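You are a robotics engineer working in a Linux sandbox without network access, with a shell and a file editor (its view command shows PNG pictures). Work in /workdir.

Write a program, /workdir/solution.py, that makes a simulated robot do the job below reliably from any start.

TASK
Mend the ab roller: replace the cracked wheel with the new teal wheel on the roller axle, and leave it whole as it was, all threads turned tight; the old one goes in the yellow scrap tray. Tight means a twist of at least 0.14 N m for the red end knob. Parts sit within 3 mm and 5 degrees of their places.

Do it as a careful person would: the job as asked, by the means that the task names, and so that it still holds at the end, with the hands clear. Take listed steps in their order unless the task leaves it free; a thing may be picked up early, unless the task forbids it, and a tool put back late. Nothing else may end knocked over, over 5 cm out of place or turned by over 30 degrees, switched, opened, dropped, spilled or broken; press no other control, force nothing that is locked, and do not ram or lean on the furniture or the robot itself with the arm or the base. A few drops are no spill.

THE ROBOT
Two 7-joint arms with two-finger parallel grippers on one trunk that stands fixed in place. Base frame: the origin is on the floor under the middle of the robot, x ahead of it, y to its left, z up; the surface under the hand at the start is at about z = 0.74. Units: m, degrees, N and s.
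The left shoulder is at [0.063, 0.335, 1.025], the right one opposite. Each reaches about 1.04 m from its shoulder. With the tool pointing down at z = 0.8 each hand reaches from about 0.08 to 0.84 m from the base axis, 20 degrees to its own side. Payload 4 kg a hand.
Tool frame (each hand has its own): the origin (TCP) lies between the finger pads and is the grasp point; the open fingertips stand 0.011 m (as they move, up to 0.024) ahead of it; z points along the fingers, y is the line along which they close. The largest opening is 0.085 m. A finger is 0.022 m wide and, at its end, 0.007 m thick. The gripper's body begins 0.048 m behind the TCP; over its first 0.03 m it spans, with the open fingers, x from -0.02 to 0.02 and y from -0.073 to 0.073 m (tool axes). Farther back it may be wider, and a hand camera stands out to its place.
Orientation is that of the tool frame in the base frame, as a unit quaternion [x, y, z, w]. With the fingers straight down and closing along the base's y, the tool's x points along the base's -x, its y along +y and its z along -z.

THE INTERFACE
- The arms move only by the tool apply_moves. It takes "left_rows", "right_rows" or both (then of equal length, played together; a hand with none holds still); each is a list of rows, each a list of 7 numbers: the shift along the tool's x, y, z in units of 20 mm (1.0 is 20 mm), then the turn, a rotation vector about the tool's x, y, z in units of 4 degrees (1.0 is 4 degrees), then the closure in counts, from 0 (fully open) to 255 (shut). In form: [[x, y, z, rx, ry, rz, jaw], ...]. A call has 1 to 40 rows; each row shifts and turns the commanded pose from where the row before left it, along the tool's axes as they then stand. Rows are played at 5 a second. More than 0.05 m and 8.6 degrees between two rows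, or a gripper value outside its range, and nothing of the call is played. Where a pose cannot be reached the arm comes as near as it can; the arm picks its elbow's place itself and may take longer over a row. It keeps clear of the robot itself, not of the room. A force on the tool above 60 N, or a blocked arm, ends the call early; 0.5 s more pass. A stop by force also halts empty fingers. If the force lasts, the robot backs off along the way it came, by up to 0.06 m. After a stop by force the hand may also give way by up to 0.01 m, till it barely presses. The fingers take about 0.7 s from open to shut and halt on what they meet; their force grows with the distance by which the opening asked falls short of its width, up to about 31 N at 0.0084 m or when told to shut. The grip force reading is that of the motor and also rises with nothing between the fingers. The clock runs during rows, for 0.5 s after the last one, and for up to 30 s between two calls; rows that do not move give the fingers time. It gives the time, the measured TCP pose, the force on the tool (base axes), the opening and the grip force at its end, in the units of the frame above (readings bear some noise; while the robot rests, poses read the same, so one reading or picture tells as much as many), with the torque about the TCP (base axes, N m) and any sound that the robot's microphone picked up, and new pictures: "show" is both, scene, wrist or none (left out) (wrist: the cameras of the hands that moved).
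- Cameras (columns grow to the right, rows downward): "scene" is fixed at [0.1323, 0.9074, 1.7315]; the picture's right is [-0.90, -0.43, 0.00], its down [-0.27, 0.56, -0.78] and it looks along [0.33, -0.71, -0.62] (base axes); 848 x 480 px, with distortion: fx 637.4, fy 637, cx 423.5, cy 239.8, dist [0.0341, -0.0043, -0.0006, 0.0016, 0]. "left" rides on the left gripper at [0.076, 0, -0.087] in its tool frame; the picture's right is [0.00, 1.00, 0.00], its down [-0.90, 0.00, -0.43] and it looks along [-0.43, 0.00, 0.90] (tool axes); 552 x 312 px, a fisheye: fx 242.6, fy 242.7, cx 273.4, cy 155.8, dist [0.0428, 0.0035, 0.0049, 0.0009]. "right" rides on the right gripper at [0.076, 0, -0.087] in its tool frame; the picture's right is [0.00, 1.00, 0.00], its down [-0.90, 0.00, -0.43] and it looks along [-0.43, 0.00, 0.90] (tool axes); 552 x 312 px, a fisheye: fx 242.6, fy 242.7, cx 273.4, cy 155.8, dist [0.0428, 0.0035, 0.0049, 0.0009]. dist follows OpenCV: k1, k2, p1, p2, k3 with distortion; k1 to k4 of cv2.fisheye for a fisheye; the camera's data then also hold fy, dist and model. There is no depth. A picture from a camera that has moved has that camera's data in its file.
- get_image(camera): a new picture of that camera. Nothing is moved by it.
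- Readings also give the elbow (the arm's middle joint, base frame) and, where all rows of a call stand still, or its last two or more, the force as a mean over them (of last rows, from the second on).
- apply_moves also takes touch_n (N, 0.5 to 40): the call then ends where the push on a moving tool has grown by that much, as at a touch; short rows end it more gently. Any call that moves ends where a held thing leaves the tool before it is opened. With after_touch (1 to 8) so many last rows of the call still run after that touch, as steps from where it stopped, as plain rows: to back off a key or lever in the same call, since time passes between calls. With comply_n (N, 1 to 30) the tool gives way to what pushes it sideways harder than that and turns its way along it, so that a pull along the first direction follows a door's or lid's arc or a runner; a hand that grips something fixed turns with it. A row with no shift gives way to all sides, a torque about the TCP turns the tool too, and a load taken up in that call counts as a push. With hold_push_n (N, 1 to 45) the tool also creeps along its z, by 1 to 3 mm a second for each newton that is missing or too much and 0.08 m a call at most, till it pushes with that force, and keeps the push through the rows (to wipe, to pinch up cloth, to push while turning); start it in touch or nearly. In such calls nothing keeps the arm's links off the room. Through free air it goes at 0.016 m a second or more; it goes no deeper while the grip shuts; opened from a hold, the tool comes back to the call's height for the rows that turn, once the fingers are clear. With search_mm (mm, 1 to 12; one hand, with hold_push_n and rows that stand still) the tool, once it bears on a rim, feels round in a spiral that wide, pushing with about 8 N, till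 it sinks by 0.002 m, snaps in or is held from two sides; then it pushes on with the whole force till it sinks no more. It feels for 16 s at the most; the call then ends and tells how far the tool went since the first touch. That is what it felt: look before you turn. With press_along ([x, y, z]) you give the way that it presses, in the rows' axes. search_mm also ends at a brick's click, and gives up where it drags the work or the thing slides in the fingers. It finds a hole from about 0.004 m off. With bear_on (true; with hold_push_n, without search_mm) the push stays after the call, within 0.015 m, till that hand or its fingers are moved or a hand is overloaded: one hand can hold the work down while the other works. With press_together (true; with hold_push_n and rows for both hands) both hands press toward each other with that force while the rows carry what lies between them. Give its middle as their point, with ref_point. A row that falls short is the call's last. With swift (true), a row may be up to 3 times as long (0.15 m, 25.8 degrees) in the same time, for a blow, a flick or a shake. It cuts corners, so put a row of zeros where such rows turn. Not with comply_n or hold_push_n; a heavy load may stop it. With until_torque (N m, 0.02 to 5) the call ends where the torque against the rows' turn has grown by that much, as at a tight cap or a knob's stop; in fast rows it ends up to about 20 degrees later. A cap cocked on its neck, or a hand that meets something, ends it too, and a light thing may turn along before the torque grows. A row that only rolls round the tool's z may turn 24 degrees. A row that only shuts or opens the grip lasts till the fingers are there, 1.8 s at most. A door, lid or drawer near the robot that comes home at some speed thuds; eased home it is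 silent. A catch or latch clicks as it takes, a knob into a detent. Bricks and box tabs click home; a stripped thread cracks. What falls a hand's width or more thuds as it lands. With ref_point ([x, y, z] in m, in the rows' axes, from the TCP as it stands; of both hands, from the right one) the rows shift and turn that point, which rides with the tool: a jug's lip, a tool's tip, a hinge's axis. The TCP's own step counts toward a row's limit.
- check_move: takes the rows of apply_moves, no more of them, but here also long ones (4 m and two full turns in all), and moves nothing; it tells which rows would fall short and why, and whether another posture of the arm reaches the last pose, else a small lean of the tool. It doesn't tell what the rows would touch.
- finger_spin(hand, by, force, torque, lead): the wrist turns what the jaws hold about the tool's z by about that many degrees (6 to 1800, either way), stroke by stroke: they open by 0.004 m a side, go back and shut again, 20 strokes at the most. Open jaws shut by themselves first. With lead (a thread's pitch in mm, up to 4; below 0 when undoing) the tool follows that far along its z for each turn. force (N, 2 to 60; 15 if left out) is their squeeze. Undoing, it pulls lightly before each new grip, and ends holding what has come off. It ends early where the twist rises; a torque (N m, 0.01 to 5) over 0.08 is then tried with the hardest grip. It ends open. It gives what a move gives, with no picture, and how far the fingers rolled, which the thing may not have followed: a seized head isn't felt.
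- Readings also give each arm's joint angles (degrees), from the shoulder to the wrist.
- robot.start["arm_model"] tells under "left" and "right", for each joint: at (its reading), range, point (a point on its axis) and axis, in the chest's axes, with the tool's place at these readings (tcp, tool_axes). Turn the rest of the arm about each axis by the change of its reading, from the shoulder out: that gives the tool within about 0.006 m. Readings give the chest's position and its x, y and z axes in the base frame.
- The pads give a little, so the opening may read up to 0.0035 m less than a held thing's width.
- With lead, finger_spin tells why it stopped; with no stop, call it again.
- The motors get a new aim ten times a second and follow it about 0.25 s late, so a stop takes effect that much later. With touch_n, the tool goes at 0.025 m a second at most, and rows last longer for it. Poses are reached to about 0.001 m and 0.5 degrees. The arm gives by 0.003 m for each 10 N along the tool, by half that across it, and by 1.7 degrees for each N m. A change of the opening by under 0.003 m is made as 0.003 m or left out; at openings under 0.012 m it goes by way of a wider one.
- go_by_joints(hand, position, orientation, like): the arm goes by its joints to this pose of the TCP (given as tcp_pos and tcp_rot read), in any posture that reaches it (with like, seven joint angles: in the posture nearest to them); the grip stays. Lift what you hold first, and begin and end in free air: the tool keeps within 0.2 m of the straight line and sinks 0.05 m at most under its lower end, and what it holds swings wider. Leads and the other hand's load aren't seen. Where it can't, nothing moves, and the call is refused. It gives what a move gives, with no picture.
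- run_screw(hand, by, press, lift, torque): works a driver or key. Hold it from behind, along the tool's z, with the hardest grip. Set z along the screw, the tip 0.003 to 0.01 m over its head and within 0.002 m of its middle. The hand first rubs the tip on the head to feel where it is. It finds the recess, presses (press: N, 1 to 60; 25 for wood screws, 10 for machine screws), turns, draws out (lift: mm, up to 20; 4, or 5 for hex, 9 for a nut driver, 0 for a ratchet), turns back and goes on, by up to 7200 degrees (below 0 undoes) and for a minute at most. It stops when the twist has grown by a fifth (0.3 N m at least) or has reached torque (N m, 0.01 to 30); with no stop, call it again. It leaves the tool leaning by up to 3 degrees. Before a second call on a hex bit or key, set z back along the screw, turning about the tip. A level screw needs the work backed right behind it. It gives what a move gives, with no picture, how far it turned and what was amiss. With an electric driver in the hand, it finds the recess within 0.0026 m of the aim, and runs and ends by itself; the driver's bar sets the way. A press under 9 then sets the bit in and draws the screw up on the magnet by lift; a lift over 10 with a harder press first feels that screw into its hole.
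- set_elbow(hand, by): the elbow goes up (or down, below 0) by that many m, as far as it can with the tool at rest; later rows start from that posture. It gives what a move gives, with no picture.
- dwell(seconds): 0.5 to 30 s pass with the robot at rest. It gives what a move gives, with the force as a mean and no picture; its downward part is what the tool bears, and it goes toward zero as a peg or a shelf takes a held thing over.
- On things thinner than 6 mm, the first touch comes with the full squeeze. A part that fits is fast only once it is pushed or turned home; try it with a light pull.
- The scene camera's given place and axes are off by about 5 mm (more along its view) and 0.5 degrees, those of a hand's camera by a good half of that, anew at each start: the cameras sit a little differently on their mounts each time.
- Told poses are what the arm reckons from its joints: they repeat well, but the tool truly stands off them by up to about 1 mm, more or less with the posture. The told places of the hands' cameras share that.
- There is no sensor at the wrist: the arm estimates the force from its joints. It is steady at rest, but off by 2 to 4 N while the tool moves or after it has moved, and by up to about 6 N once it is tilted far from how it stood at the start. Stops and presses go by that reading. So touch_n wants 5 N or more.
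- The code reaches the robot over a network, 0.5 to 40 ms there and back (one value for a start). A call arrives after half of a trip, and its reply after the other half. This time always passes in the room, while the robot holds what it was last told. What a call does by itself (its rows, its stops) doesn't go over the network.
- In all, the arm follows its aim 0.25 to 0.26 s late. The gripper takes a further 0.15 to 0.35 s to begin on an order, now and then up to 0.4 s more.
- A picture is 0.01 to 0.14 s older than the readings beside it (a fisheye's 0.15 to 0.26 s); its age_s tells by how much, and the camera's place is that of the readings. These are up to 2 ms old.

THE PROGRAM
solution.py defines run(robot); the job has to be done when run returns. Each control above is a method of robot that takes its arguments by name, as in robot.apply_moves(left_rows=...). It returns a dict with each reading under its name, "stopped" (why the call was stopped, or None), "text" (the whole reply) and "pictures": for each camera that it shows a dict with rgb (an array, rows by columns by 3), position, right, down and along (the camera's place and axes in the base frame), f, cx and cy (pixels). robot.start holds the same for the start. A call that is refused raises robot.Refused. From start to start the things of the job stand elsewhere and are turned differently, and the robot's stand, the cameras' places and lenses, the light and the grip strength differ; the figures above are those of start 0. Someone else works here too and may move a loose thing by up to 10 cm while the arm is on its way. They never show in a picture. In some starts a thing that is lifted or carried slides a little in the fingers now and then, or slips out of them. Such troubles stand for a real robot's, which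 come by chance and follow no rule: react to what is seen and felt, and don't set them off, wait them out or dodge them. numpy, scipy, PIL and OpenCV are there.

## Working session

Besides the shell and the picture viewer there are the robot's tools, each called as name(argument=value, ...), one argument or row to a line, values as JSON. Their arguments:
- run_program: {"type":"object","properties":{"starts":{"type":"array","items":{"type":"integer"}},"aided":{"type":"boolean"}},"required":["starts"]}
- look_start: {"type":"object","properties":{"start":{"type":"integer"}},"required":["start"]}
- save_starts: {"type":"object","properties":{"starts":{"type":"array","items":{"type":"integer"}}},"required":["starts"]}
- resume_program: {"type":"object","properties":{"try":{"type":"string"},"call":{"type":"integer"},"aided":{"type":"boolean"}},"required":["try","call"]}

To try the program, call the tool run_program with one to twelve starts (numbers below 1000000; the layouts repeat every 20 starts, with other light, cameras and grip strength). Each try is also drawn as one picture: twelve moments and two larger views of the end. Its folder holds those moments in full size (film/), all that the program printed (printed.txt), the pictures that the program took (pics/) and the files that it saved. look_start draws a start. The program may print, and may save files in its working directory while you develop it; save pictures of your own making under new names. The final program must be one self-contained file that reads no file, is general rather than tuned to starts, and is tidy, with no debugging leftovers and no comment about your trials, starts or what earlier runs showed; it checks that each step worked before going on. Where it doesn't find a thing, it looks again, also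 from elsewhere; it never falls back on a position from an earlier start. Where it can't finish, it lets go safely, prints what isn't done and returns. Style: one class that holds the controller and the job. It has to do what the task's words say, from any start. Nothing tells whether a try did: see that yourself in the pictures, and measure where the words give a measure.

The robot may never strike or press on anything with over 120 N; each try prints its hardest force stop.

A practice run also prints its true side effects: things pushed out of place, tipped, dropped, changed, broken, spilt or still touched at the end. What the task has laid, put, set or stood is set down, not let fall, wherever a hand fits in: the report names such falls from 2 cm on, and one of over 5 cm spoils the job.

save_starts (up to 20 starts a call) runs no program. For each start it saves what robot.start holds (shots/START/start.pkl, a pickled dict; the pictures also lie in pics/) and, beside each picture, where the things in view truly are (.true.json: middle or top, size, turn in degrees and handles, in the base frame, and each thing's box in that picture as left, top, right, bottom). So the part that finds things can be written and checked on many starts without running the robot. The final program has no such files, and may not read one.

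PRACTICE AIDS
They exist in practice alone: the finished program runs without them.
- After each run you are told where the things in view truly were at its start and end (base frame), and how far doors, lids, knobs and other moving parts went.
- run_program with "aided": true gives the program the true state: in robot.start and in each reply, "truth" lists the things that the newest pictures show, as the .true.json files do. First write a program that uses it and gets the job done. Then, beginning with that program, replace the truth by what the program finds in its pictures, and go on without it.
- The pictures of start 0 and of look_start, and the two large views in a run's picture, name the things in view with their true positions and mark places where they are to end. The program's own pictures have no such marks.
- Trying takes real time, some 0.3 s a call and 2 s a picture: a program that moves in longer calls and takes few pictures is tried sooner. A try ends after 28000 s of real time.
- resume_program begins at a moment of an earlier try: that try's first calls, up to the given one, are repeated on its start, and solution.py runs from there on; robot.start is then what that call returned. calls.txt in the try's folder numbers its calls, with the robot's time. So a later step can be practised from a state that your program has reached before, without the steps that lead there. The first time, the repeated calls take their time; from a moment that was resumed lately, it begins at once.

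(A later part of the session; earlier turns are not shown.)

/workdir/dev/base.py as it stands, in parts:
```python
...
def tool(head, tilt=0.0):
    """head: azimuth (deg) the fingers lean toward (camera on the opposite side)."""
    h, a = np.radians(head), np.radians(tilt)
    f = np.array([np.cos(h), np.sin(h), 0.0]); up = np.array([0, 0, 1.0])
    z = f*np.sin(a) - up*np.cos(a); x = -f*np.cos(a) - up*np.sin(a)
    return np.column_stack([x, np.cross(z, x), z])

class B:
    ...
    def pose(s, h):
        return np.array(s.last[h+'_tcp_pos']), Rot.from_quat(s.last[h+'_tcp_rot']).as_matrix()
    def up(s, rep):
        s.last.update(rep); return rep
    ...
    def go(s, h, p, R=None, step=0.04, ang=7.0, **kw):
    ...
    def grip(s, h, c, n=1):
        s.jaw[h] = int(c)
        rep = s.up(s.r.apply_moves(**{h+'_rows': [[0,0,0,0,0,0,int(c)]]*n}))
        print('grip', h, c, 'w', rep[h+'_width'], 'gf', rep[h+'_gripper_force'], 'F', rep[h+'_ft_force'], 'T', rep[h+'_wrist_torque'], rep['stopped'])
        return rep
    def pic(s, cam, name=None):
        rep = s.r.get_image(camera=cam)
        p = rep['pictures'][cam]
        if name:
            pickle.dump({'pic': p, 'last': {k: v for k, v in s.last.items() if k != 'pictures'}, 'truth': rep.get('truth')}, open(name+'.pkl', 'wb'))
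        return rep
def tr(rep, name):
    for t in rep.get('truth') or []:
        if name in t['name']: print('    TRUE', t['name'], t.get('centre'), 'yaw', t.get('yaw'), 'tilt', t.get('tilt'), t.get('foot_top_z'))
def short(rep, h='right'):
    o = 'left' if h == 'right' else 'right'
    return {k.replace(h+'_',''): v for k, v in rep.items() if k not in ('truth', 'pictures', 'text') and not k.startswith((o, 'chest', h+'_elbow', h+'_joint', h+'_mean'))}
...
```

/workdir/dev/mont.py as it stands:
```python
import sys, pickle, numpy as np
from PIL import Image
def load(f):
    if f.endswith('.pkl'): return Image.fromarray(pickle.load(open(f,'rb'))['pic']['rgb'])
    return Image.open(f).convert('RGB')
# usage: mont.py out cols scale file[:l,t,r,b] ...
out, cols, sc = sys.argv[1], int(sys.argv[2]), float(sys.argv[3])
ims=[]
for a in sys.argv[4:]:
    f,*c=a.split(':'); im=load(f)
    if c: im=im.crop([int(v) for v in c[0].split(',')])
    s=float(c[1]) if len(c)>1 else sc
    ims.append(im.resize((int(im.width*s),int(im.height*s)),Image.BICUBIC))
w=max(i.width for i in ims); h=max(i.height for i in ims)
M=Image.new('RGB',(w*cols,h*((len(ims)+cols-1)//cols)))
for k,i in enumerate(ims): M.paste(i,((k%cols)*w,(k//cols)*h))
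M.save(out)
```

resume_program(
  try="004_start16",
  call=116,
  aided=true,
)

```text
start 16: the program ran to its end; ended at 550 s after 134 calls; force stops 1, the hardest at 60 N; side effects: none; picture: runs/006_start16/film.png
truly, at the start (base frame, m): teal wheel middle [0.488, 0.208, 0.765], turned -3.0 degrees; orange spacer middle [0.54, -0.02, 0.885], turned -90.0 degrees; teal wheel middle [0.54, -0.02, 0.909], turned -90.0 degrees; white collar middle [0.54, -0.02, 0.932], turned -90.0 degrees; black grip middle [0.54, -0.02, 0.98], turned -90.0 degrees; red end knob middle [0.54, -0.02, 1.033], turned -90.0 degrees; cracked wheel middle [0.54, -0.02, 0.861], turned -90.0 degrees; scrap top [0.55, -0.235, 0.752], turned -90.0 degrees; roller axle middle [0.54, -0.02, 0.894], turned -90.0 degrees; yellow scrap tray middle [0.55, -0.235, 0.762], turned -90.0 degrees
truly, at the end (base frame, m): teal wheel middle [0.488, 0.208, 0.765], turned -3.0 degrees; orange spacer middle [0.548, -0.193, 0.786], turned 10.0 degrees; teal wheel middle [0.496, -0.111, 0.78], turned -46.0 degrees; white collar middle [0.54, -0.018, 0.85], turned -15.0 degrees; black grip middle [0.54, -0.019, 0.898], turned 8.0 degrees; red end knob middle [0.378, -0.101, 0.757], turned 98.0 degrees; cracked wheel middle [0.549, -0.234, 0.769], turned -2.0 degrees; roller axle middle [0.539, -0.019, 0.894], turned -3.0 degrees; repair stand middle [0.539, -0.019, 0.773], turned -91.0 degrees; ab roller board middle [0.49, -0.02, 0.744], turned -90.0 degrees; leaflet middle [0.765, -0.02, 0.873], turned -90.0 degrees; yellow scrap tray middle [0.55, -0.235, 0.762], turned -90.0 degrees
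the force on the tool changed by as much as was asked; the commanded pose now lies on the row's line, as far along as the tool got J [5.9, 26.8, -10.1, 76.7, -36.7, 69.7, -93.2]
    TRUE black grip [0.541, -0.019, 1.058] yaw 4.0 tilt 1 [1.015, 1.1]
    TRUE roller axle [0.54, -0.019, 0.894] yaw -3.0 tilt 1 [0.753, 1.035]
go right [ 0.54   -0.0241  1.1226] err [1.6 0.1 0.4] ang 0.32 F [0.6, 1.0, 0.1] T [-0.36, -0.14, -0.03] w 0.0252 stop None J [6.7, 26.1, -9.5, 72.1, -35.8, 73.8, -97.4]
OFFSET [0.    0.003 0.   ]
go right [ 0.54   -0.0241  1.0826] err [ 0.4  0.3 11.3] ang 0.42 F [1.1, 1.1, 2.9] T [-0.43, -0.02, 0.1] w 0.0252 stop stopped in row 10 (right hand): the force on the tool changed by as much as was asked; the commanded pose now lies on the row's line, as far along as the tool got J [6.5, 26.8, -9.7, 76.5, -36.6, 69.8, -94.3]
    TRUE black grip [0.54, -0.017, 1.058] yaw 4.0 tilt 1 [1.015, 1.101]
    TRUE roller axle [0.54, -0.018, 0.894] yaw -3.0 tilt 0 [0.753, 1.035]
go right [ 0.54   -0.0271  1.1226] err [-0.1 -1.2 -0.9] ang 0.36 F [0.1, 0.5, -1.3] T [-0.09, -0.08, -0.05] w 0.0252 stop None J [6.2, 25.8, -9.5, 73.0, -36.2, 73.8, -96.0]
OFFSET [0. 0. 0.]
go right [ 0.54   -0.0271  1.0826] err [ 0.1  0.9 10.1] ang 0.36 F [1.4, 2.1, 1.4] T [-0.45, 0.01, 0.11] w 0.0287 stop stopped in row 10 (right hand): the force on the tool changed by as much as was asked; the commanded pose now lies on the row's line, as far along as the tool got J [6.1, 26.7, -9.7, 77.0, -36.9, 69.8, -93.1]
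    TRUE black grip [0.54, -0.019, 1.057] yaw 4.0 tilt 1 [1.014, 1.1]
    TRUE roller axle [0.539, -0.019, 0.894] yaw -3.0 tilt 0 [0.753, 1.035]
go right [ 0.54   -0.0271  0.9936] err [ 0.1 -1.6  0.3] ang 0.32 F [-0.9, 3.1, 0.7] T [-0.58, -0.33, 0.06] w 0.0299 stop None J [5.1, 31.7, -10.8, 88.0, -40.3, 57.3, -82.7]
go right [ 0.54   -0.0271  0.9756] err [-0.1  1.   0.5] ang 0.27 F [-1.1, 1.4, 1.9] T [-0.5, -0.39, -0.09] w 0.0299 stop None J [4.9, 32.9, -11.3, 89.9, -41.3, 54.5, -80.3]
grip right 60 w 0.0647 gf 0.1 F [-0.9, 1.3, 2.2] T [-0.5, -0.33, -0.08] None
go right [ 0.54   -0.0862  1.036 ] err [-0.2 -0.7  0. ] ang 0.36 F [-0.9, 2.3, 2.1] T [-0.29, -0.35, -0.05] w 0.0647 stop None J [-0.9, 27.7, -9.3, 86.1, -39.0, 66.2, -81.4]
    TRUE black grip [0.54, -0.019, 0.898] yaw 8.0 tilt 0 [0.856, 0.941]
go right [ 0.5398 -0.0869  1.1   ] err [-0.1  0.1  0.5] ang 0.13 F [-1.1, 1.9, 1.5] T [-0.35, -0.49, -0.07] w 0.0647 stop None J [-0.2, 25.1, -8.5, 77.8, -37.3, 75.2, -88.1]
```

```bash
cd /workdir; cat > dev/pp.sh <<'EOF'
#!/bin/bash
cut -c1-330 $1/printed.txt | sed -E 's/stopped in row/STOP row/; s/\((right|left) hand\): the force on the tool changed.*//; s/ stop None//; s/ ang [0-9.]*//; s/ T \[[^]]*\]//; s/ J \[.*//; s/go (right|left)/go/' | grep -v "0.488, 0.208"
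EOF
chmod +x dev/pp.sh; dev/pp.sh runs/006_start16 | head -52 | cut -c1-140
```

```text
go [ 0.54   -0.086   0.9523] err [ 0.3  1.2 -1.7] F [-0.6, 1.1, 1.1] w 0.0653
go [ 0.54   -0.026   0.9043] err [ 0.3 -1.1 -0. ] F [-1.2, 1.2, -0.9] w 0.0653
go [ 0.54   -0.026   0.8923] err [-0.6  0.1  0.4] F [-0.5, 2.3, 0.8] w 0.0647
grip right 255 w 0.0441 gf 28.4 F [-0.5, 0.5, 0.5] None
go [ 0.54   -0.026   1.0973] err [ 0.6 -1.  -0.2] F [0.1, 0.7, -1.9] w 0.0441
go [ 0.55   -0.241   1.0973] err [-0.2  0.2  0.3] F [-0.8, 1.0, 0.0] w 0.0441
go [ 0.55   -0.241   0.8153] err [ 0.1 -0.5  1.8] F [0.5, 2.3, 4.5] w 0.0441
go [ 0.55   -0.241   0.7943] err [-0.2 -0.5 21.3] F [0.4, 1.7, -0.2] w 0.0441 stop STOP row 2 
grip right 60 w 0.0655 gf 0.0 F [-0.6, 2.0, 1.7] None
go [ 0.5502 -0.2624  0.8767] err [ 0.  -0.3 -0.4] F [0.1, 1.5, 0.4] w 0.0655
    TRUE cracked wheel [0.549, -0.234, 0.769] yaw -2.0 tilt 0 [0.752, 0.786]
go [ 0.5502 -0.2627  1.1   ] err [ 0.5 -0.5 -0.1] F [0.8, 1.5, -0.1] w 0.0655
go [ 0.381 -0.421  1.1  ] err [-0.7 -0.8 -0.2] F [-1.7, 3.6, 0.9] w 0.0655
go [ 0.381  -0.421   0.8083] err [-0.2  0.4  0.3] F [0.9, 1.4, -0.9] w 0.0655
go [ 0.381  -0.421   0.7963] err [-0.1  0.6  0.1] F [0.7, 1.6, 1.2] w 0.0655
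grip right 255 w 0.0 gf 23.2 F [0.8, 1.6, 1.1] None
go [ 0.381  -0.421   1.0963] err [ 0.5 -1.3  0.4] F [-0.9, 0.7, 0.6] w 0.0
go [ 0.542  -0.026   1.0933] err [-0.3 -0.7  0.1] F [0.1, 3.1, 0.9] w 0.0
OFFSET [0.002 0.    0.   ]
go [ 0.542  -0.026   1.0533] err [ 0.1 -0.1  6.4] F [1.0, 0.6, 1.2] w 0.0 stop STOP row 11 
    TRUE teal wheel [0.561, -0.386, 0.772] yaw -2.0 tilt 13 [0.738, 0.806]
    TRUE roller axle [0.54, -0.02, 0.894] yaw 1.0 tilt 0 [0.753, 1.034]
go [ 0.54   -0.023   1.0933] err [0.4 1.1 0.1] F [0.4, 1.2, 0.9] w 0.0
OFFSET [0.    0.003 0.   ]
go [ 0.54   -0.023   1.0533] err [ 0.  -0.3  0.3] F [-2.1, 2.2, 2.3] w 0.0
    TRUE teal wheel [0.561, -0.386, 0.772] yaw -2.0 tilt 13 [0.738, 0.806]
    TRUE roller axle [0.54, -0.022, 0.894] yaw 0.0 tilt 1 [0.753, 1.035]
go [ 0.54   -0.03    1.0933] err [-0.1 -0.2  0.1] F [0.8, 0.5, 1.2] w 0.0
OFFSET [ 0.    -0.004  0.   ]
go [ 0.54   -0.03    1.0533] err [-0.3 -0.3  0.7] F [-0.1, 1.3, 4.2] w 0.0
    TRUE teal wheel [0.561, -0.386, 0.772] yaw -2.0 tilt 13 [0.738, 0.806]
    TRUE roller axle [0.54, -0.017, 0.894] yaw 0.0 tilt 1 [0.753, 1.035]
go [ 0.545  -0.026   1.0933] err [-0.3  0.5 -0.4] F [-0.2, 2.7, 0.0] w 0.0
OFFSET [0.005 0.    0.   ]
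go [ 0.545  -0.026   1.0533] err [0.  0.1 6.3] F [0.9, 0.1, 1.2] w 0.0 stop STOP row 10 
    TRUE teal wheel [0.561, -0.386, 0.772] yaw -2.0 tilt 13 [0.738, 0.806]
    TRUE roller axle [0.541, -0.02, 0.894] yaw 0.0 tilt 0 [0.753, 1.034]
go [ 0.54   -0.026   1.0933] err [-0.7 -0.8 -0.2] F [-0.1, 1.0, 0.2] w 0.0
OFFSET [0. 0. 0.]
go [ 0.54   -0.026   1.0533] err [1.4 1.3 6.2] F [0.1, -1.0, 1.4] w 0.0 stop STOP row 10 
    TRUE teal wheel [0.561, -0.386, 0.772] yaw -2.0 tilt 13 [0.738, 0.806]
    TRUE roller axle [0.54, -0.02, 0.894] yaw 0.0 tilt 0 [0.753, 1.035]
go [ 0.54   -0.026   0.9043] err [  0.6   0.7 155.3] F [-0.9, 0.5, 1.1] w 0.0 stop STOP row 2 
go [ 0.54   -0.026   0.8863] err [  0.6   0.5 173.2] F [0.4, 1.5, 3.8] w 0.0 stop STOP row 3 
grip right 60 w 0.0653 gf 0.1 F [0.4, 1.5, 2.6] None
go [ 0.5406 -0.0857  1.1195] err [-0.3 -0.3  0.2] F [-0.2, 2.2, 1.3] w 0.0653
    TRUE teal wheel [0.561, -0.386, 0.772] yaw -2.0 tilt 13 [0.738, 0.806]
go [ 0.5403 -0.086   1.1   ] err [0.6 0.2 0.6] F [-0.6, 1.3, 1.2] w 0.0655
go [ 0.55   -0.3966  1.1   ] err [0.3 1.2 1.2] F [1.4, 2.8, 0.3] w 0.0653
go [ 0.55   -0.3966  0.7865] err [ 0.5 -1.8  8.3] F [-1.1, 2.5, 18.8] w 0.0673
go [ 0.55   -0.3966  0.7745] err [ 0.3 -2.7 20.3] F [0.5, 0.8, 6.4] w 0.0647 stop STOP row 3 
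grip right 255 w 0.0441 gf 28.6 F [1.1, -0.2, 10.9] None
```

```bash
cd /workdir/runs/006_start16; ls film; python3 /workdir/dev/mont.py /tmp/m.png 3 1 x0.pkl x1.pkl x2.pkl x1s.pkl:300,60,848,372 ../004_start16/film/11*.png:300,60,848,372 ../004_start16/sd.pkl; python3 -c "
import pickle
for f in ['x0','x1','x1s','x2']:
    print(f,[(t['name'],t.get('centre'),t.get('tilt')) for t in pickle.load(open(f+'.pkl','rb'))['truth'] if 'wheel' in t['name'] or 'spacer' in t['name']])"
```

```text
00_364s.png
01_384s.png
02_409s.png
03_409s.png
04_414s.png
05_436s.png
06_460s.png
07_484s.png
08_510s.png
09_510s.png
10_537s.png
11_550s.png
x0 [('teal wheel', [0.488, 0.208, 0.765], 0), ('orange spacer', [0.541, -0.022, 1.089], 1), ('teal wheel', [0.56, -0.372, 0.775], 14), ('cracked wheel', [0.541, -0.022, 1.065], 1)]
x1 [('teal wheel', [0.488, 0.208, 0.765], 0), ('orange spacer', [0.549, -0.222, 0.805], 20), ('teal wheel', [0.56, -0.377, 0.774], 13), ('cracked wheel', [0.55, -0.24, 0.786], 20)]
x1s [('teal wheel', [0.488, 0.208, 0.765], 0), ('orange spacer', [0.549, -0.222, 0.805], 20), ('teal wheel', [0.56, -0.377, 0.774], 13), ('cracked wheel', [0.55, -0.24, 0.786], 20)]
x2 [('teal wheel', [0.488, 0.208, 0.765], 0), ('orange spacer', [0.548, -0.193, 0.787], 19), ('teal wheel', [0.561, -0.386, 0.772], 13), ('cracked wheel', [0.549, -0.234, 0.769], 0)]Traceback (most recent call last):
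  File "/workdir/dev/mont.py", line 10, in <module>
    f,*c=a.split(':'); im=load(f)
                          ~~~~^^^
  File "/workdir/dev/mont.py", line 5, in load
    return Image.open(f).convert('RGB')
           ~~~~~~~~~~^^^
    fp = builtins.open(filename, "rb")
FileNotFoundError: [Errno 2] No such file or directory: '../004_start16/film/11*.png'
```

View /tmp/m.png

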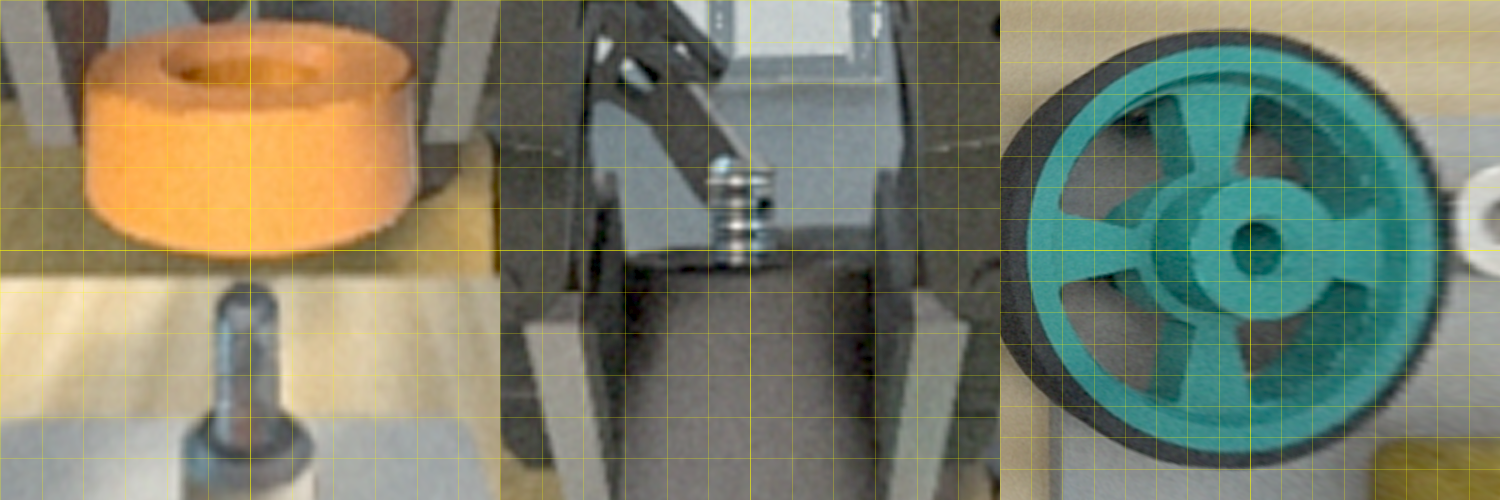

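```bash
cd /workdir; dev/pp.sh runs/005_start16 | grep -A3 OFFSET | grep -v "^--" | tail -28 | cut -c1-120;  dev/pp.sh runs/006_start16 | grep -A2 OFFSET | grep -v "^--" | tail -18 | head -9| cut -c1-120
```

```text
OFFSET [0. 0. 0.]
go [ 0.54   -0.0266  1.0315] err [-0.1  0.2 28.3] F [1.3, 1.2, 2.7] w 0.0 stop STOP row 6 
    TRUE orange spacer [0.54, -0.019, 0.885] yaw -1.0 tilt 0 [0.878, 0.892]
    TRUE roller axle [0.54, -0.019, 0.894] yaw 1.0 tilt 0 [0.753, 1.035]
OFFSET [0.002 0.    0.   ]
go [ 0.542  -0.0262  1.031 ] err [0.9 0.6 1.4] F [-1.8, 2.4, -0.7] w 0.042
    TRUE white collar [0.543, -0.019, 1.013] yaw 0.0 tilt 0 [1.007, 1.019]
    TRUE roller axle [0.541, -0.019, 0.894] yaw 1.0 tilt 0 [0.753, 1.035]
OFFSET [0.    0.003 0.   ]
go [ 0.54   -0.0232  1.031 ] err [ 0.1  0.5 10.5] F [1.0, 0.7, 1.6] w 0.042 stop STOP row 10 
    TRUE white collar [0.54, -0.016, 1.022] yaw 0.0 tilt 2 [1.015, 1.029]
    TRUE roller axle [0.54, -0.019, 0.894] yaw 1.0 tilt 0 [0.753, 1.035]
OFFSET [0. 0. 0.]
go [ 0.54   -0.0262  1.031 ] err [ 0.6 -0.3 -0.1] F [0.7, 0.9, 0.4] w 0.042
    TRUE white collar [0.541, -0.02, 1.011] yaw 0.0 tilt 3 [1.004, 1.018]
    TRUE roller axle [0.54, -0.02, 0.894] yaw 1.0 tilt 0 [0.753, 1.034]
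OFFSET [0.002 0.    0.   ]
go [ 0.542  -0.0271  1.0826] err [ 0.1  0.7 10.5] F [-1.1, 1.5, 0.3] w 0.0293 stop STOP row 10 
    TRUE black grip [0.542, -0.02, 1.058] yaw 0.0 tilt 0 [1.015, 1.1]
    TRUE roller axle [0.541, -0.02, 0.894] yaw 1.0 tilt 0 [0.753, 1.035]
OFFSET [0.    0.003 0.   ]
go [ 0.54   -0.0241  1.0826] err [0.9 1.  0.9] F [1.0, -0.4, 0.4] w 0.0299
    TRUE black grip [0.541, -0.017, 1.048] yaw 0.0 tilt 0 [1.006, 1.091]
    TRUE roller axle [0.541, -0.019, 0.894] yaw 1.0 tilt 0 [0.753, 1.035]
OFFSET [0. 0. 0.]
go [ 0.54   -0.0271  1.0826] err [ 0.4  0.3 -1.2] F [-0.2, 0.9, 1.0] w 0.0299
    TRUE black grip [0.541, -0.021, 1.046] yaw 0.0 tilt 0 [1.004, 1.089]
    TRUE roller axle [0.54, -0.02, 0.894] yaw 1.0 tilt 0 [0.753, 1.035]
OFFSET [0.002 0.    0.   ]
go [ 0.542  -0.0262  1.031 ] err [ 0.1 -1.3 -0.6] F [-0.9, 2.1, -0.1] w 0.0415
    TRUE white collar [0.542, -0.021, 1.011] yaw -5.0 tilt 1 [1.004, 1.017]
OFFSET [0.    0.003 0.   ]
go [ 0.54   -0.0232  1.031 ] err [ 0.4 -0.2 -0.5] F [-0.5, 0.8, 0.2] w 0.0412
    TRUE white collar [0.541, -0.018, 1.011] yaw -10.0 tilt 2 [1.004, 1.018]
OFFSET [0. 0. 0.]
go [ 0.54   -0.0262  1.031 ] err [-0.2 -0.2 -0. ] F [-1.5, 1.6, 0.5] w 0.0412
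    TRUE white collar [0.54, -0.021, 1.011] yaw -10.0 tilt 2 [1.004, 1.018]
```

```bash
cd /workdir; cat > dev/e5.py <<'EOF'
def run(robot):
    b = B(robot); h = 'right'
    A = np.array([0.64, -0.02, 0])
    b.go('left', [0.45, 0.2, 1.15], tool(-10, 20))
    b.go('left', A+[-0.04, 0.12, 1.0], tool(-60, 55))
    f = A[:2]-[0.06, -0.33]; f /= np.linalg.norm(f); side = np.array([f[1], -f[0], 0])
    def R(lean, head=-40): return Rot.from_rotvec(side*np.radians(lean)).as_matrix()@tool(head)
    b.grip(h, 100)
    b.go(h, [0.5, -0.1, 1.12], R(8))
    b.go(h, A+Z*1.08, R(8))
    z = 1.045
    b.go(h, A+Z*z, R(2), step=0.01)
    b.pic(h, 'k0'); tr(b.pic('left', 'k0l'), 'knob')
    for i in range(6):
        rep = b.up(robot.finger_spin(hand=h, by=-720, force=20, lead=-1.0))
        print(short(rep), rep['right_joint angles'])
        tr(b.pic('left'), 'knob')
        if rep['stopped']: break
        z += 0.002; b.jaw[h] = 110
        b.go(h, A+Z*z, R(2), step=0.01)
    b.jaw[h] = 255
    p0, R0 = b.pose(h); print(p0)
    lean = Rot.from_rotvec(side*np.radians(5)).as_matrix()
    b.go(h, p0+Z*0.02, lean@R0, step=0.005); tr(b.pic('left', 'k1l'), 'knob'); b.pic(h, 'k1')
    for off in ([0, 0, 0], [0.002, 0, 0], [0, 0.003, 0], [0, 0, 0]):
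        b.go(h, A+off+Z*(p0[2]+0.008), Rot.from_rotvec(side*np.radians(1.5)).as_matrix()@R0, step=0.005)
        print('OFFSET', off)
        b.go(h, A+off+Z*(p0[2]-0.015), R0, step=0.003, touch_n=5); tr(b.pic('left'), 'knob')
        rep = b.up(robot.apply_moves(right_rows=[[0,0,0,0,0,0,255]]*3, hold_push_n=8, search_mm=4)); print(short(rep)); tr(b.pic('left'), 'knob')
        if off != [0, 0, 0] or not hasattr(b, 'once'):
            b.once = 1
            b.go(h, b.pose(h)[0]+Z*0.008, step=0.004)
    for i in range(7):
        rep = b.up(robot.finger_spin(hand=h, by=720, force=20, lead=1.0, torque=0.2))
        print(short(rep), rep['right_joint angles']); 
        tr(b.pic('left', f'm{i}'), 'knob')
        if rep['stopped']: break
    print(rep['text'][-600:])
    b.jaw[h] = 60
    b.go(h, A+Z*1.08, R(8)); tr(b.pic('left', 'end'), '')
EOF
cat dev/base.py dev/e5.py > solution.py
```

```text
(no output)
```

run_program(
  starts=[6],
  aided=true,
)

```text
start 6: the program ran to its end; ended at 540 s after 55 calls; force stops 0; side effects: none; picture: runs/007_start6/film.png
truly, at the start (base frame, m): teal wheel middle [0.659, 0.285, 0.765], turned 179.0 degrees; orange spacer middle [0.64, -0.02, 0.885], turned -90.0 degrees; teal wheel middle [0.64, -0.02, 0.909], turned -90.0 degrees; white collar middle [0.64, -0.02, 0.932], turned -90.0 degrees; black grip middle [0.64, -0.02, 0.98], turned -90.0 degrees; red end knob middle [0.64, -0.02, 1.033], turned -90.0 degrees; cracked wheel middle [0.64, -0.02, 0.861], turned -90.0 degrees; scrap top [0.65, -0.235, 0.752], turned -90.0 degrees; roller axle middle [0.64, -0.02, 0.894], turned -90.0 degrees; yellow scrap tray middle [0.65, -0.235, 0.762], turned -90.0 degrees; ab roller board middle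 [0.59, -0.02, 0.744], turned -90.0 degrees
truly, at the end (base frame, m): teal wheel middle [0.659, 0.285, 0.765], turned 179.0 degrees; teal wheel middle [0.64, -0.019, 0.909], turned -63.0 degrees; white collar middle [0.64, -0.019, 0.932], turned -63.0 degrees; black grip middle [0.64, -0.019, 0.98], turned -65.0 degrees; red end knob middle [0.64, -0.019, 1.033], turned 98.0 degrees; cracked wheel middle [0.64, -0.019, 0.861], turned -63.0 degrees; scrap top [0.65, -0.235, 0.752], turned -90.0 degrees; roller axle middle [0.64, -0.019, 0.894], turned -63.0 degrees; repair stand middle [0.64, -0.02, 0.773], turned -90.0 degrees; ab roller board middle [0.59, -0.02, 0.744], turned -90.0 degrees; leaflet middle [0.865, -0.02, 0.873], turned -90.0 degrees; yellow scrap tray middle [0.65, -0.235, 0.762], turned -90.0 degrees
 None, 't': 519.8, 'tcp_pos': [0.6321, -0.0222, 1.0501], 'tcp_rot': [1.0, -0.009, 0.02, -0.001], 'ft_force': [0.7, 1.0, -0.9], 'wrist_torque': [0.06, 0.06, 0.14], 'width': 0.0483, 'gripper_force': 0.0, 'fingers rolled': 720.0, 'strokes': 6} [28.9, 52.5, 1.5, 23.0, -0.2, 102.5, -29.2]
    TRUE red end knob [0.64, -0.02, 1.033] yaw 143.0 tilt 0 [1.024, 1.042]
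{'stopped': 'the twist at the wrist rose to the torque asked for', 't': 534.8, 'tcp_pos': [0.6311, -0.0217, 1.0507], 'tcp_rot': [0.923, -0.384, 0.017, -0.008], 'ft_force': [0.1, 0.1, 0.3], 'wrist_torque': [0.14, 0.07, 0.04], 'width': 0.0483, 'gripper_force': 0.1, 'fingers rolled': 37.0, 'strokes': 2} [30.0, 52.4, 6.7, 23.1, -4.5, 102.6, -72.2]
    TRUE red end knob [0.64, -0.019, 1.033] yaw 98.0 tilt 0 [1.024, 1.042]
, 109.5, 84.2, 46.7, 167.8]
left_elbow: [0.3649, 0.6069, 1.112]
right_tcp_pos: [0.6311, -0.0217, 1.0507]
right_tcp_rot: [0.923, -0.384, 0.017, -0.008]
right_ft_force: [0.1, 0.1, 0.3]
right_mean force: [0.19, 0.23, 0.28]
right_wrist_torque: [0.14, 0.07, 0.04]
right_width: 0.0483
right_gripper_force: 0.1
right_joint angles: [30.0, 52.4, 6.7, 23.1, -4.5, 102.6, -72.2]
right_elbow: [0.352, -0.168, 1.2809]
chest position: [0.0001, -0.0, 1.0248]
chest axes: [[1.0, 0.0, 0.0], [0.0, 1.0, 0.0], [0.0, 0.0, 1.0]]
fingers rolled: 37.0
strokes: 2
stopped: the twist at the wrist rose to the torque asked for
go right [ 0.64 -0.02  1.08] err [-2.8 -0.2 -9.6] ang 55.11 F [-0.1, 0.7, 0.0] T [0.17, -0.02, 0.03] w 0.0655 stop None J [42.7, 60.3, 98.6, 29.3, -85.8, 114.3, -175.6]
    TRUE teal wheel [0.659, 0.285, 0.765] yaw 179.0 tilt 0 [0.748, 0.782]
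    TRUE orange spacer [0.64, -0.019, 0.885] yaw -63.0 tilt 0 [0.878, 0.892]
    TRUE teal wheel [0.64, -0.019, 0.909] yaw -63.0 tilt 0 [0.892, 0.926]
    TRUE white collar [0.64, -0.019, 0.932] yaw -63.0 tilt 0 [0.926, 0.938]
    TRUE black grip [0.64, -0.019, 0.98] yaw -65.0 tilt 0 [0.938, 1.023]
    TRUE red end knob [0.64, -0.019, 1.033] yaw 98.0 tilt 0 [1.024, 1.042]
    TRUE cracked wheel [0.64, -0.019, 0.861] yaw -63.0 tilt 0 [0.844, 0.878]
    TRUE scrap None yaw -90.0 tilt None None
    TRUE roller axle [0.64, -0.019, 0.894] yaw -63.0 tilt 0 [0.753, 1.034]
    TRUE repair stand [0.64, -0.02, 0.773] yaw -90.0 tilt 0 [0.748, 0.798]
    TRUE ab roller board [0.59, -0.02, 0.744] yaw -90.0 tilt 0 [0.74, 0.748]
    TRUE leaflet [0.865, -0.02, 0.873] yaw -90.0 tilt 0 [0.74, 1.005]
    TRUE yellow scrap tray [0.65, -0.235, 0.762] yaw -90.0 tilt 0 [0.748, 0.776]
```

```bash
cd /workdir; d=$(ls -d runs/* | tail -1); dev/pp.sh $d | head -48 | sed -E "s/'tcp_rot': \[[^]]*\], //; s/'wrist_torque': \[[^]]*\], //" | cut -c1-260
```

```text
go [0.45 0.2  1.15] err [-0.1  0.2  0.4] F [-0.5, 0.5, 1.1] w 0.0851
go [0.6 0.1 1. ] err [ 0.4 -0.2 -0.3] F [-2.1, 0.9, 0.1] w 0.0851
grip right 100 w 0.0524 gf 0.1 F [-0.1, 0.3, 0.3] None
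go [ 0.5  -0.1   1.12] err [-0.1  0.1 -0.4] F [1.0, -1.3, -1.1] w 0.052
go [ 0.64 -0.02  1.08] err [0.5 0.7 1.8] F [0.3, 0.0, -0.1] w 0.0524
go [ 0.64  -0.02   1.045] err [-0.3 -0.3  0.8] F [1.0, -0.1, 1.3] w 0.0524
    TRUE red end knob [0.64, -0.02, 1.033] yaw -90.0 tilt 0 [1.024, 1.042]
{'stopped': None, 't': 86.4, 'tcp_pos': [0.6369, -0.0249, 1.0492], 'ft_force': [0.9, 1.2, 0.5], 'width': 0.0504, 'gripper_force': 0.0, 'fingers rolled': -720.0, 'strokes': 5} [23.8, 53.3, -20.7, 23.4, 17.0, 101.7, 107.6]
    TRUE red end knob [0.64, -0.02, 1.035] yaw -85.0 tilt 0 [1.026, 1.044]
go [ 0.64  -0.02   1.047] err [-0.6  0.2 -0.4] F [1.0, 0.5, 0.4] w 0.0476
{'stopped': None, 't': 161.4, 'tcp_pos': [0.6359, -0.0252, 1.0515], 'ft_force': [-0.3, 0.9, -0.6], 'width': 0.0497, 'gripper_force': 0.0, 'fingers rolled': -720.0, 'strokes': 5} [25.3, 54.8, -15.0, 19.0, 12.4, 105.1, 109.3]
    TRUE red end knob [0.64, -0.02, 1.037] yaw -78.0 tilt 0 [1.028, 1.046]
go [ 0.64  -0.02   1.049] err [-1.1  0.5  0.1] F [-0.6, 0.8, -0.7] w 0.0497
{'stopped': None, 't': 234.6, 'tcp_pos': [0.6348, -0.0255, 1.0534], 'ft_force': [-0.2, -0.3, -0.2], 'width': 0.0497, 'gripper_force': 0.1, 'fingers rolled': -720.0, 'strokes': 5} [25.5, 56.1, -14.6, 15.7, 11.8, 107.6, 110.4]
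    TRUE red end knob [0.641, -0.02, 1.04] yaw -76.0 tilt 0 [1.031, 1.049]
go [ 0.64  -0.02   1.051] err [-0.2  0.2 -0.1] F [-0.3, 0.1, 0.4] w 0.0497
{'stopped': 'it has come off its thread and is still held', 't': 255.6, 'tcp_pos': [0.6389, -0.0207, 1.0568], 'ft_force': [1.2, 1.0, -0.8], 'width': 0.0324, 'gripper_force': 35.9, 'fingers rolled': -220.0, 'strokes': 2} [26.0, 56.9, -16.7, 13.4, 14.6, 108.1
    TRUE red end knob [0.638, -0.02, 1.045] yaw 144.0 tilt 5 [1.035, 1.056]
[ 0.6389 -0.0207  1.0568]
go [ 0.6389 -0.0207  1.0768] err [-0.8  0.3  1.2] F [0.8, -0.1, -1.2] w 0.0324
    TRUE red end knob [0.638, -0.019, 1.066] yaw 144.0 tilt 9 [1.054, 1.079]
go [ 0.64   -0.02    1.0648] err [-0.3  0.  -0.1] F [0.6, -1.0, -0.1] w 0.0324
OFFSET [0, 0, 0]
go [ 0.64   -0.02    1.0418] err [ 0.3 -0.6 11. ] F [1.0, 0.7, 0.8] w 0.0324 stop STOP row 7 
    TRUE red end knob [0.64, -0.02, 1.041] yaw 144.0 tilt 5 [1.03, 1.052]
{'stopped': None, 't': 277.7, 'tcp_pos': [0.6404, -0.0202, 1.0528], 'ft_force': [0.4, -0.8, 7.2], 'width': 0.0324, 'gripper_force': 35.9, "right joints allow a turn about the tool's z of": [330.0, -30.0], 'the right tool went since the first touch': [-0.00
    TRUE red end knob [0.64, -0.019, 1.041] yaw 143.0 tilt 5 [1.03, 1.052]
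go [ 0.6404 -0.0202  1.0608] err [ 0.6  0.9 -6.4] F [-0.6, -0.1, -0.3] w 0.0324
go [ 0.642  -0.02    1.0648] err [-0.1 -0.3  1.1] F [0.1, 0.2, -1.7] w 0.0324
OFFSET [0.002, 0, 0]
go [ 0.642  -0.02    1.0418] err [ 0.2 -0.4 11.2] F [0.0, 0.1, 0.7] w 0.0324 stop STOP row 8 
    TRUE red end knob [0.642, -0.019, 1.041] yaw 144.0 tilt 5 [1.03, 1.052]
{'stopped': None, 't': 299.6, 'tcp_pos': [0.6405, -0.0203, 1.0528], 'ft_force': [0.2, -1.9, 8.2], 'width': 0.0324, 'gripper_force': 36.3, "right joints allow a turn about the tool's z of": [330.0, -30.0], 'the right tool went since the first touch': [-0.00
    TRUE red end knob [0.64, -0.019, 1.041] yaw 143.0 tilt 5 [1.03, 1.052]
go [ 0.6405 -0.0203  1.0608] err [ 0.9  1.3 -5.7] F [1.1, -0.2, -0.2] w 0.0324
go [ 0.64   -0.017   1.0648] err [-0.4  0.2 -0.4] F [0.8, -0.5, 0.3] w 0.0324
OFFSET [0, 0.003, 0]
go [ 0.64   -0.017   1.0418] err [-0.3 -0.5 13.4] F [0.9, -0.9, 0.5] w 0.0324 stop STOP row 7 
    TRUE red end knob [0.639, -0.017, 1.044] yaw 144.0 tilt 5 [1.033, 1.055]
{'stopped': None, 't': 321.0, 'tcp_pos': [0.6385, -0.017, 1.0549], 'ft_force': [0.3, -0.8, 5.9], 'width': 0.0324, 'gripper_force': 36.1, "right joints allow a turn about the tool's z of": [330.0, -30.0], 'the right tool went since the first touch': [-0.00
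    TRUE red end knob [0.638, -0.016, 1.043] yaw 144.0 tilt 5 [1.032, 1.054]
go [ 0.6385 -0.017   1.0629] err [ 0.3  0.  -6.6] F [0.1, -0.3, -1.6] w 0.0324
go [ 0.64   -0.02    1.0648] err [ 0.2 -0.2  0.7] F [0.2, -0.6, -1.3] w 0.0324
OFFSET [0, 0, 0]
go [ 0.64   -0.02    1.0418] err [-0.2 -0.6 10.9] F [0.9, -1.0, -0.3] w 0.0324 stop STOP row 7 
    TRUE red end knob [0.639, -0.02, 1.041] yaw 144.0 tilt 5 [1.03, 1.052]
{'stopped': None, 't': 342.3, 'tcp_pos': [0.6411, -0.021, 1.0512], 'ft_force': [-1.0, 1.5, 7.0], 'width': 0.0324, 'gripper_force': 35.4, "right joints allow a turn about the tool's z of": [330.0, -20.0], 'the right tool went since the first touch': [0.00
    TRUE red end knob [0.641, -0.02, 1.04] yaw 144.0 tilt 0 [1.031, 1.049]
```

```bash
cd /workdir; d=$(ls -d runs/* | tail -1); dev/pp.sh $d | sed -n 49,58p | sed -E "s/'tcp_rot': \[[^]]*\], //; s/'wrist_torque': \[[^]]*\], //" | cut -c1-260; grep "since the first" $d/printed.txt | sed -E "s/.*since the first touch'//" | cut -c1-400; ls -la --time-style=full-iso $d/*.pkl $d/solution.py $d/film.png| awk '{print $7,$9}'
```

```text
{'stopped': None, 't': 393.5, 'tcp_pos': [0.6347, -0.0216, 1.0501], 'ft_force': [0.5, 0.8, -0.6], 'width': 0.0483, 'gripper_force': 0.0, 'fingers rolled': 720.0, 'strokes': 5} [28.1, 53.6, -1.0, 20.7, 1.3, 103.6, -29.1]
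    TRUE red end knob [0.641, -0.02, 1.038] yaw 143.0 tilt 0 [1.029, 1.047]
{'stopped': None, 't': 456.1, 'tcp_pos': [0.6327, -0.0214, 1.0503], 'ft_force': [0.9, 0.9, 0.0], 'width': 0.0488, 'gripper_force': 0.0, 'fingers rolled': 720.0, 'strokes': 6} [28.8, 52.6, 0.7, 22.8, 0.5, 102.4, -29.3]
    TRUE red end knob [0.64, -0.02, 1.035] yaw 142.0 tilt 0 [1.026, 1.044]
{'stopped': None, 't': 519.8, 'tcp_pos': [0.6321, -0.0222, 1.0501], 'ft_force': [0.7, 1.0, -0.9], 'width': 0.0483, 'gripper_force': 0.0, 'fingers rolled': 720.0, 'strokes': 6} [28.9, 52.5, 1.5, 23.0, -0.2, 102.5, -29.2]
    TRUE red end knob [0.64, -0.02, 1.033] yaw 143.0 tilt 0 [1.024, 1.042]
{'stopped': 'the twist at the wrist rose to the torque asked for', 't': 534.8, 'tcp_pos': [0.6311, -0.0217, 1.0507], 'ft_force': [0.1, 0.1, 0.3], 'width': 0.0483, 'gripper_force': 0.1, 'fingers rolled': 37.0, 'strokes': 2} [30.0, 52.4, 6.7, 23.1, -4.5
    TRUE red end knob [0.64, -0.019, 1.033] yaw 98.0 tilt 0 [1.024, 1.042]
, 109.5, 84.2, 46.7, 167.8]
left_elbow: [0.3649, 0.6069, 1.112]
: [-0.0004, 0.0003, 0.0]}
: [-0.0006, 0.0004, 0.0]}
: [-0.0006, 0.0006, -0.0002]}
: [0.0019, -0.0004, -0.0015]}
09:00:47.437444866 runs/007_start6/end.pkl
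00:00:00.000000000 runs/007_start6/film.png
08:49:27.839664330 runs/007_start6/k0.pkl
08:49:29.345343591 runs/007_start6/k0l.pkl
08:54:28.346854603 runs/007_start6/k1.pkl
08:54:27.525174445 runs/007_start6/k1l.pkl
08:58:04.176433930 runs/007_start6/m0.pkl
08:59:13.497921486 runs/007_start6/m1.pkl
09:00:25.265444866 runs/007_start6/m2.pkl
09:00:44.085444866 runs/007_start6/m3.pkl
08:49:15.670181252 runs/007_start6/solution.py
```

```bash
cd /workdir; python3 -c "
import pickle
for d,fs in (('003_start16',['k0l','k1l','k2l','k4l','k7l','k8l','k20l']),('007_start6',['k0l','k1l','m0','m1','m2','m3','end'])):
  for f in fs:
    print(d,f,[(t['name'][-6:],t.get('yaw')) for t in pickle.load(open(f'runs/{d}/{f}.pkl','rb'))['truth'] if any(k in t['name'] for k in ('axle','cracked','knob','collar','stand'))])"; cd runs/007_start6;  python3 /workdir/dev/mont.py /tmp/m.png 3 1 k0l.pkl k1l.pkl end.pkl  ../003_start16/k0l.pkl ../003_start16/k7l.pkl ../003_start16/k20l.pkl
```

```text
003_start16 k0l [('collar', -90.0), ('d knob', -90.0), (' wheel', -90.0), ('r axle', -90.0), (' stand', -90.0)]
003_start16 k1l [('collar', -18.0), ('d knob', -90.0), (' wheel', -18.0), ('r axle', -17.0), (' stand', -90.0)]
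003_start16 k2l [('collar', -12.0), ('d knob', -90.0), (' wheel', -12.0), ('r axle', -11.0), (' stand', -90.0)]
003_start16 k4l [('collar', -7.0), ('d knob', -91.0), (' wheel', -7.0), ('r axle', -6.0), (' stand', -90.0)]
003_start16 k7l [('collar', 0.0), ('d knob', 138.0), (' wheel', 0.0), ('r axle', 1.0), (' stand', -90.0)]Traceback (most recent call last):
  File "<string>", line 5, in <module>
    print(d,f,[(t['name'][-6:],t.get('yaw')) for t in pickle.load(open(f'runs/{d}/{f}.pkl','rb'))['truth'] if any(k in t['name'] for k in ('axle','cracked','knob','collar','stand'))])
                                                                  ~~~~^^^^^^^^^^^^^^^^^^^^^^^^^^
FileNotFoundError: [Errno 2] No such file or directory: 'runs/003_start16/k8l.pkl'
```

View /tmp/m.png

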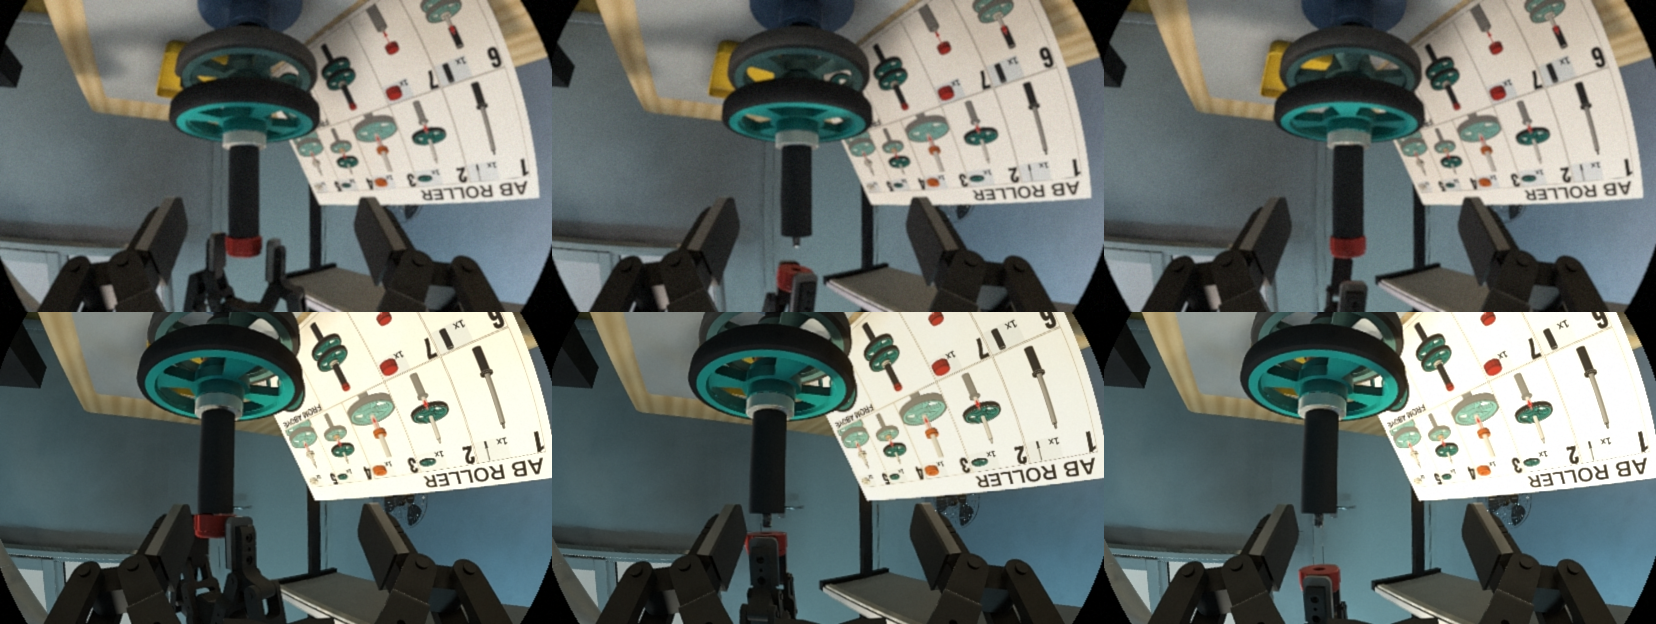

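```bash
cd /workdir; python3 -c "
import pickle
for d,fs in (('007_start6',['k0l','k1l','m0','m1','m2','m3','end']),):
  for f in fs:
    print(d,f,[(t['name'][-6:],t.get('yaw')) for t in pickle.load(open(f'runs/{d}/{f}.pkl','rb'))['truth'] if any(k in t['name'] for k in ('axle','cracked','knob','grip','stand'))])"; cd runs/004_start16; python3 /workdir/dev/mont.py /tmp/m.png 2 3 ../002_start0/a5.pkl:200,30,320,200:4 ../007_start6/k0l.pkl:420,20,552,210:3.6
```

```text
007_start6 k0l [('k grip', -90.0), ('d knob', -90.0), (' wheel', -90.0), ('r axle', -90.0), (' stand', -90.0)]
007_start6 k1l [('k grip', -21.0), ('d knob', 144.0), (' wheel', -21.0), ('r axle', -20.0), (' stand', -90.0)]
007_start6 m0 [('k grip', -24.0), ('d knob', 143.0), (' wheel', -22.0), ('r axle', -22.0), (' stand', -90.0)]
007_start6 m1 [('k grip', -24.0), ('d knob', 142.0), (' wheel', -23.0), ('r axle', -23.0), (' stand', -90.0)]
007_start6 m2 [('k grip', -30.0), ('d knob', 143.0), (' wheel', -29.0), ('r axle', -28.0), (' stand', -90.0)]
007_start6 m3 [('k grip', -65.0), ('d knob', 98.0), (' wheel', -63.0), ('r axle', -63.0), (' stand', -90.0)]
007_start6 end [('k grip', -65.0), ('d knob', 98.0), (' wheel', -63.0), ('r axle', -63.0), (' stand', -90.0)]
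```

View /tmp/m.png

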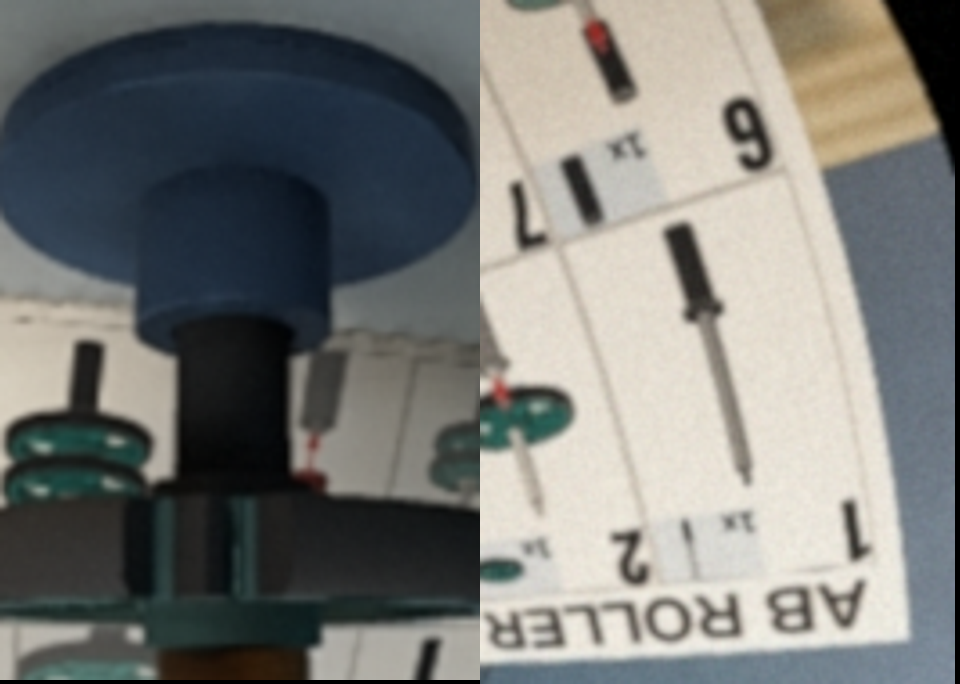

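```bash
cd /workdir; cat > dev/e6.py <<'EOF'
def run(robot):
    b = B(robot); h = 'right'
    A = np.array([t['centre'] for t in robot.start['truth'] if 'knob' in t['name']][0])*[1, 1, 0]
    b.jaw[h] = 100
    b.go(h, A+Z*1.08, tool(-20))
    b.go(h, A+Z*1.046, tool(-20), step=0.01)
    def yaws():
        return [(t['name'][-4:], t['yaw']) for t in b.pic('right')['truth'] if any(k in t['name'] for k in ('axle', 'knob', 'collar'))]
    def turn(deg, n, thr):
        R0 = b.pose(h)[1]; T0 = b.last['right_wrist_torque'][2]
        rep = b.up(robot.apply_moves(right_rows=[[0, 0, 0, 0, 0, deg/n/4, 255]]*n, **({'until_torque': thr} if thr else {})))
        print('TURN', deg, n, 'thr', thr, 'went %.1f' % np.degrees(Rot.from_matrix(R0.T@b.pose(h)[1]).as_rotvec()[2]), 'Tz', T0, rep['right_wrist_torque'][2], (rep['stopped'] or '')[:90], yaws())
    b.grip(h, 255)
    for thr in (0.06, 0.12, 0.16, 0.2, 0.25, 0.32):
        turn(20, 10, thr)
        b.grip(h, 125); b.grip(h, 255)
    turn(48, 2, None)
    b.grip(h, 125); b.grip(h, 255)
    for thr in (0.08, 0.14, 0.2, 0.3):
        turn(-20, 10, thr)
        b.grip(h, 125); b.grip(h, 255)
    turn(-48, 2, None)
    turn(-20, 10, 0.04)
    b.grip(h, 100)
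EOF
cat dev/base.py dev/e6.py > solution.py
```

```text
(no output)
```

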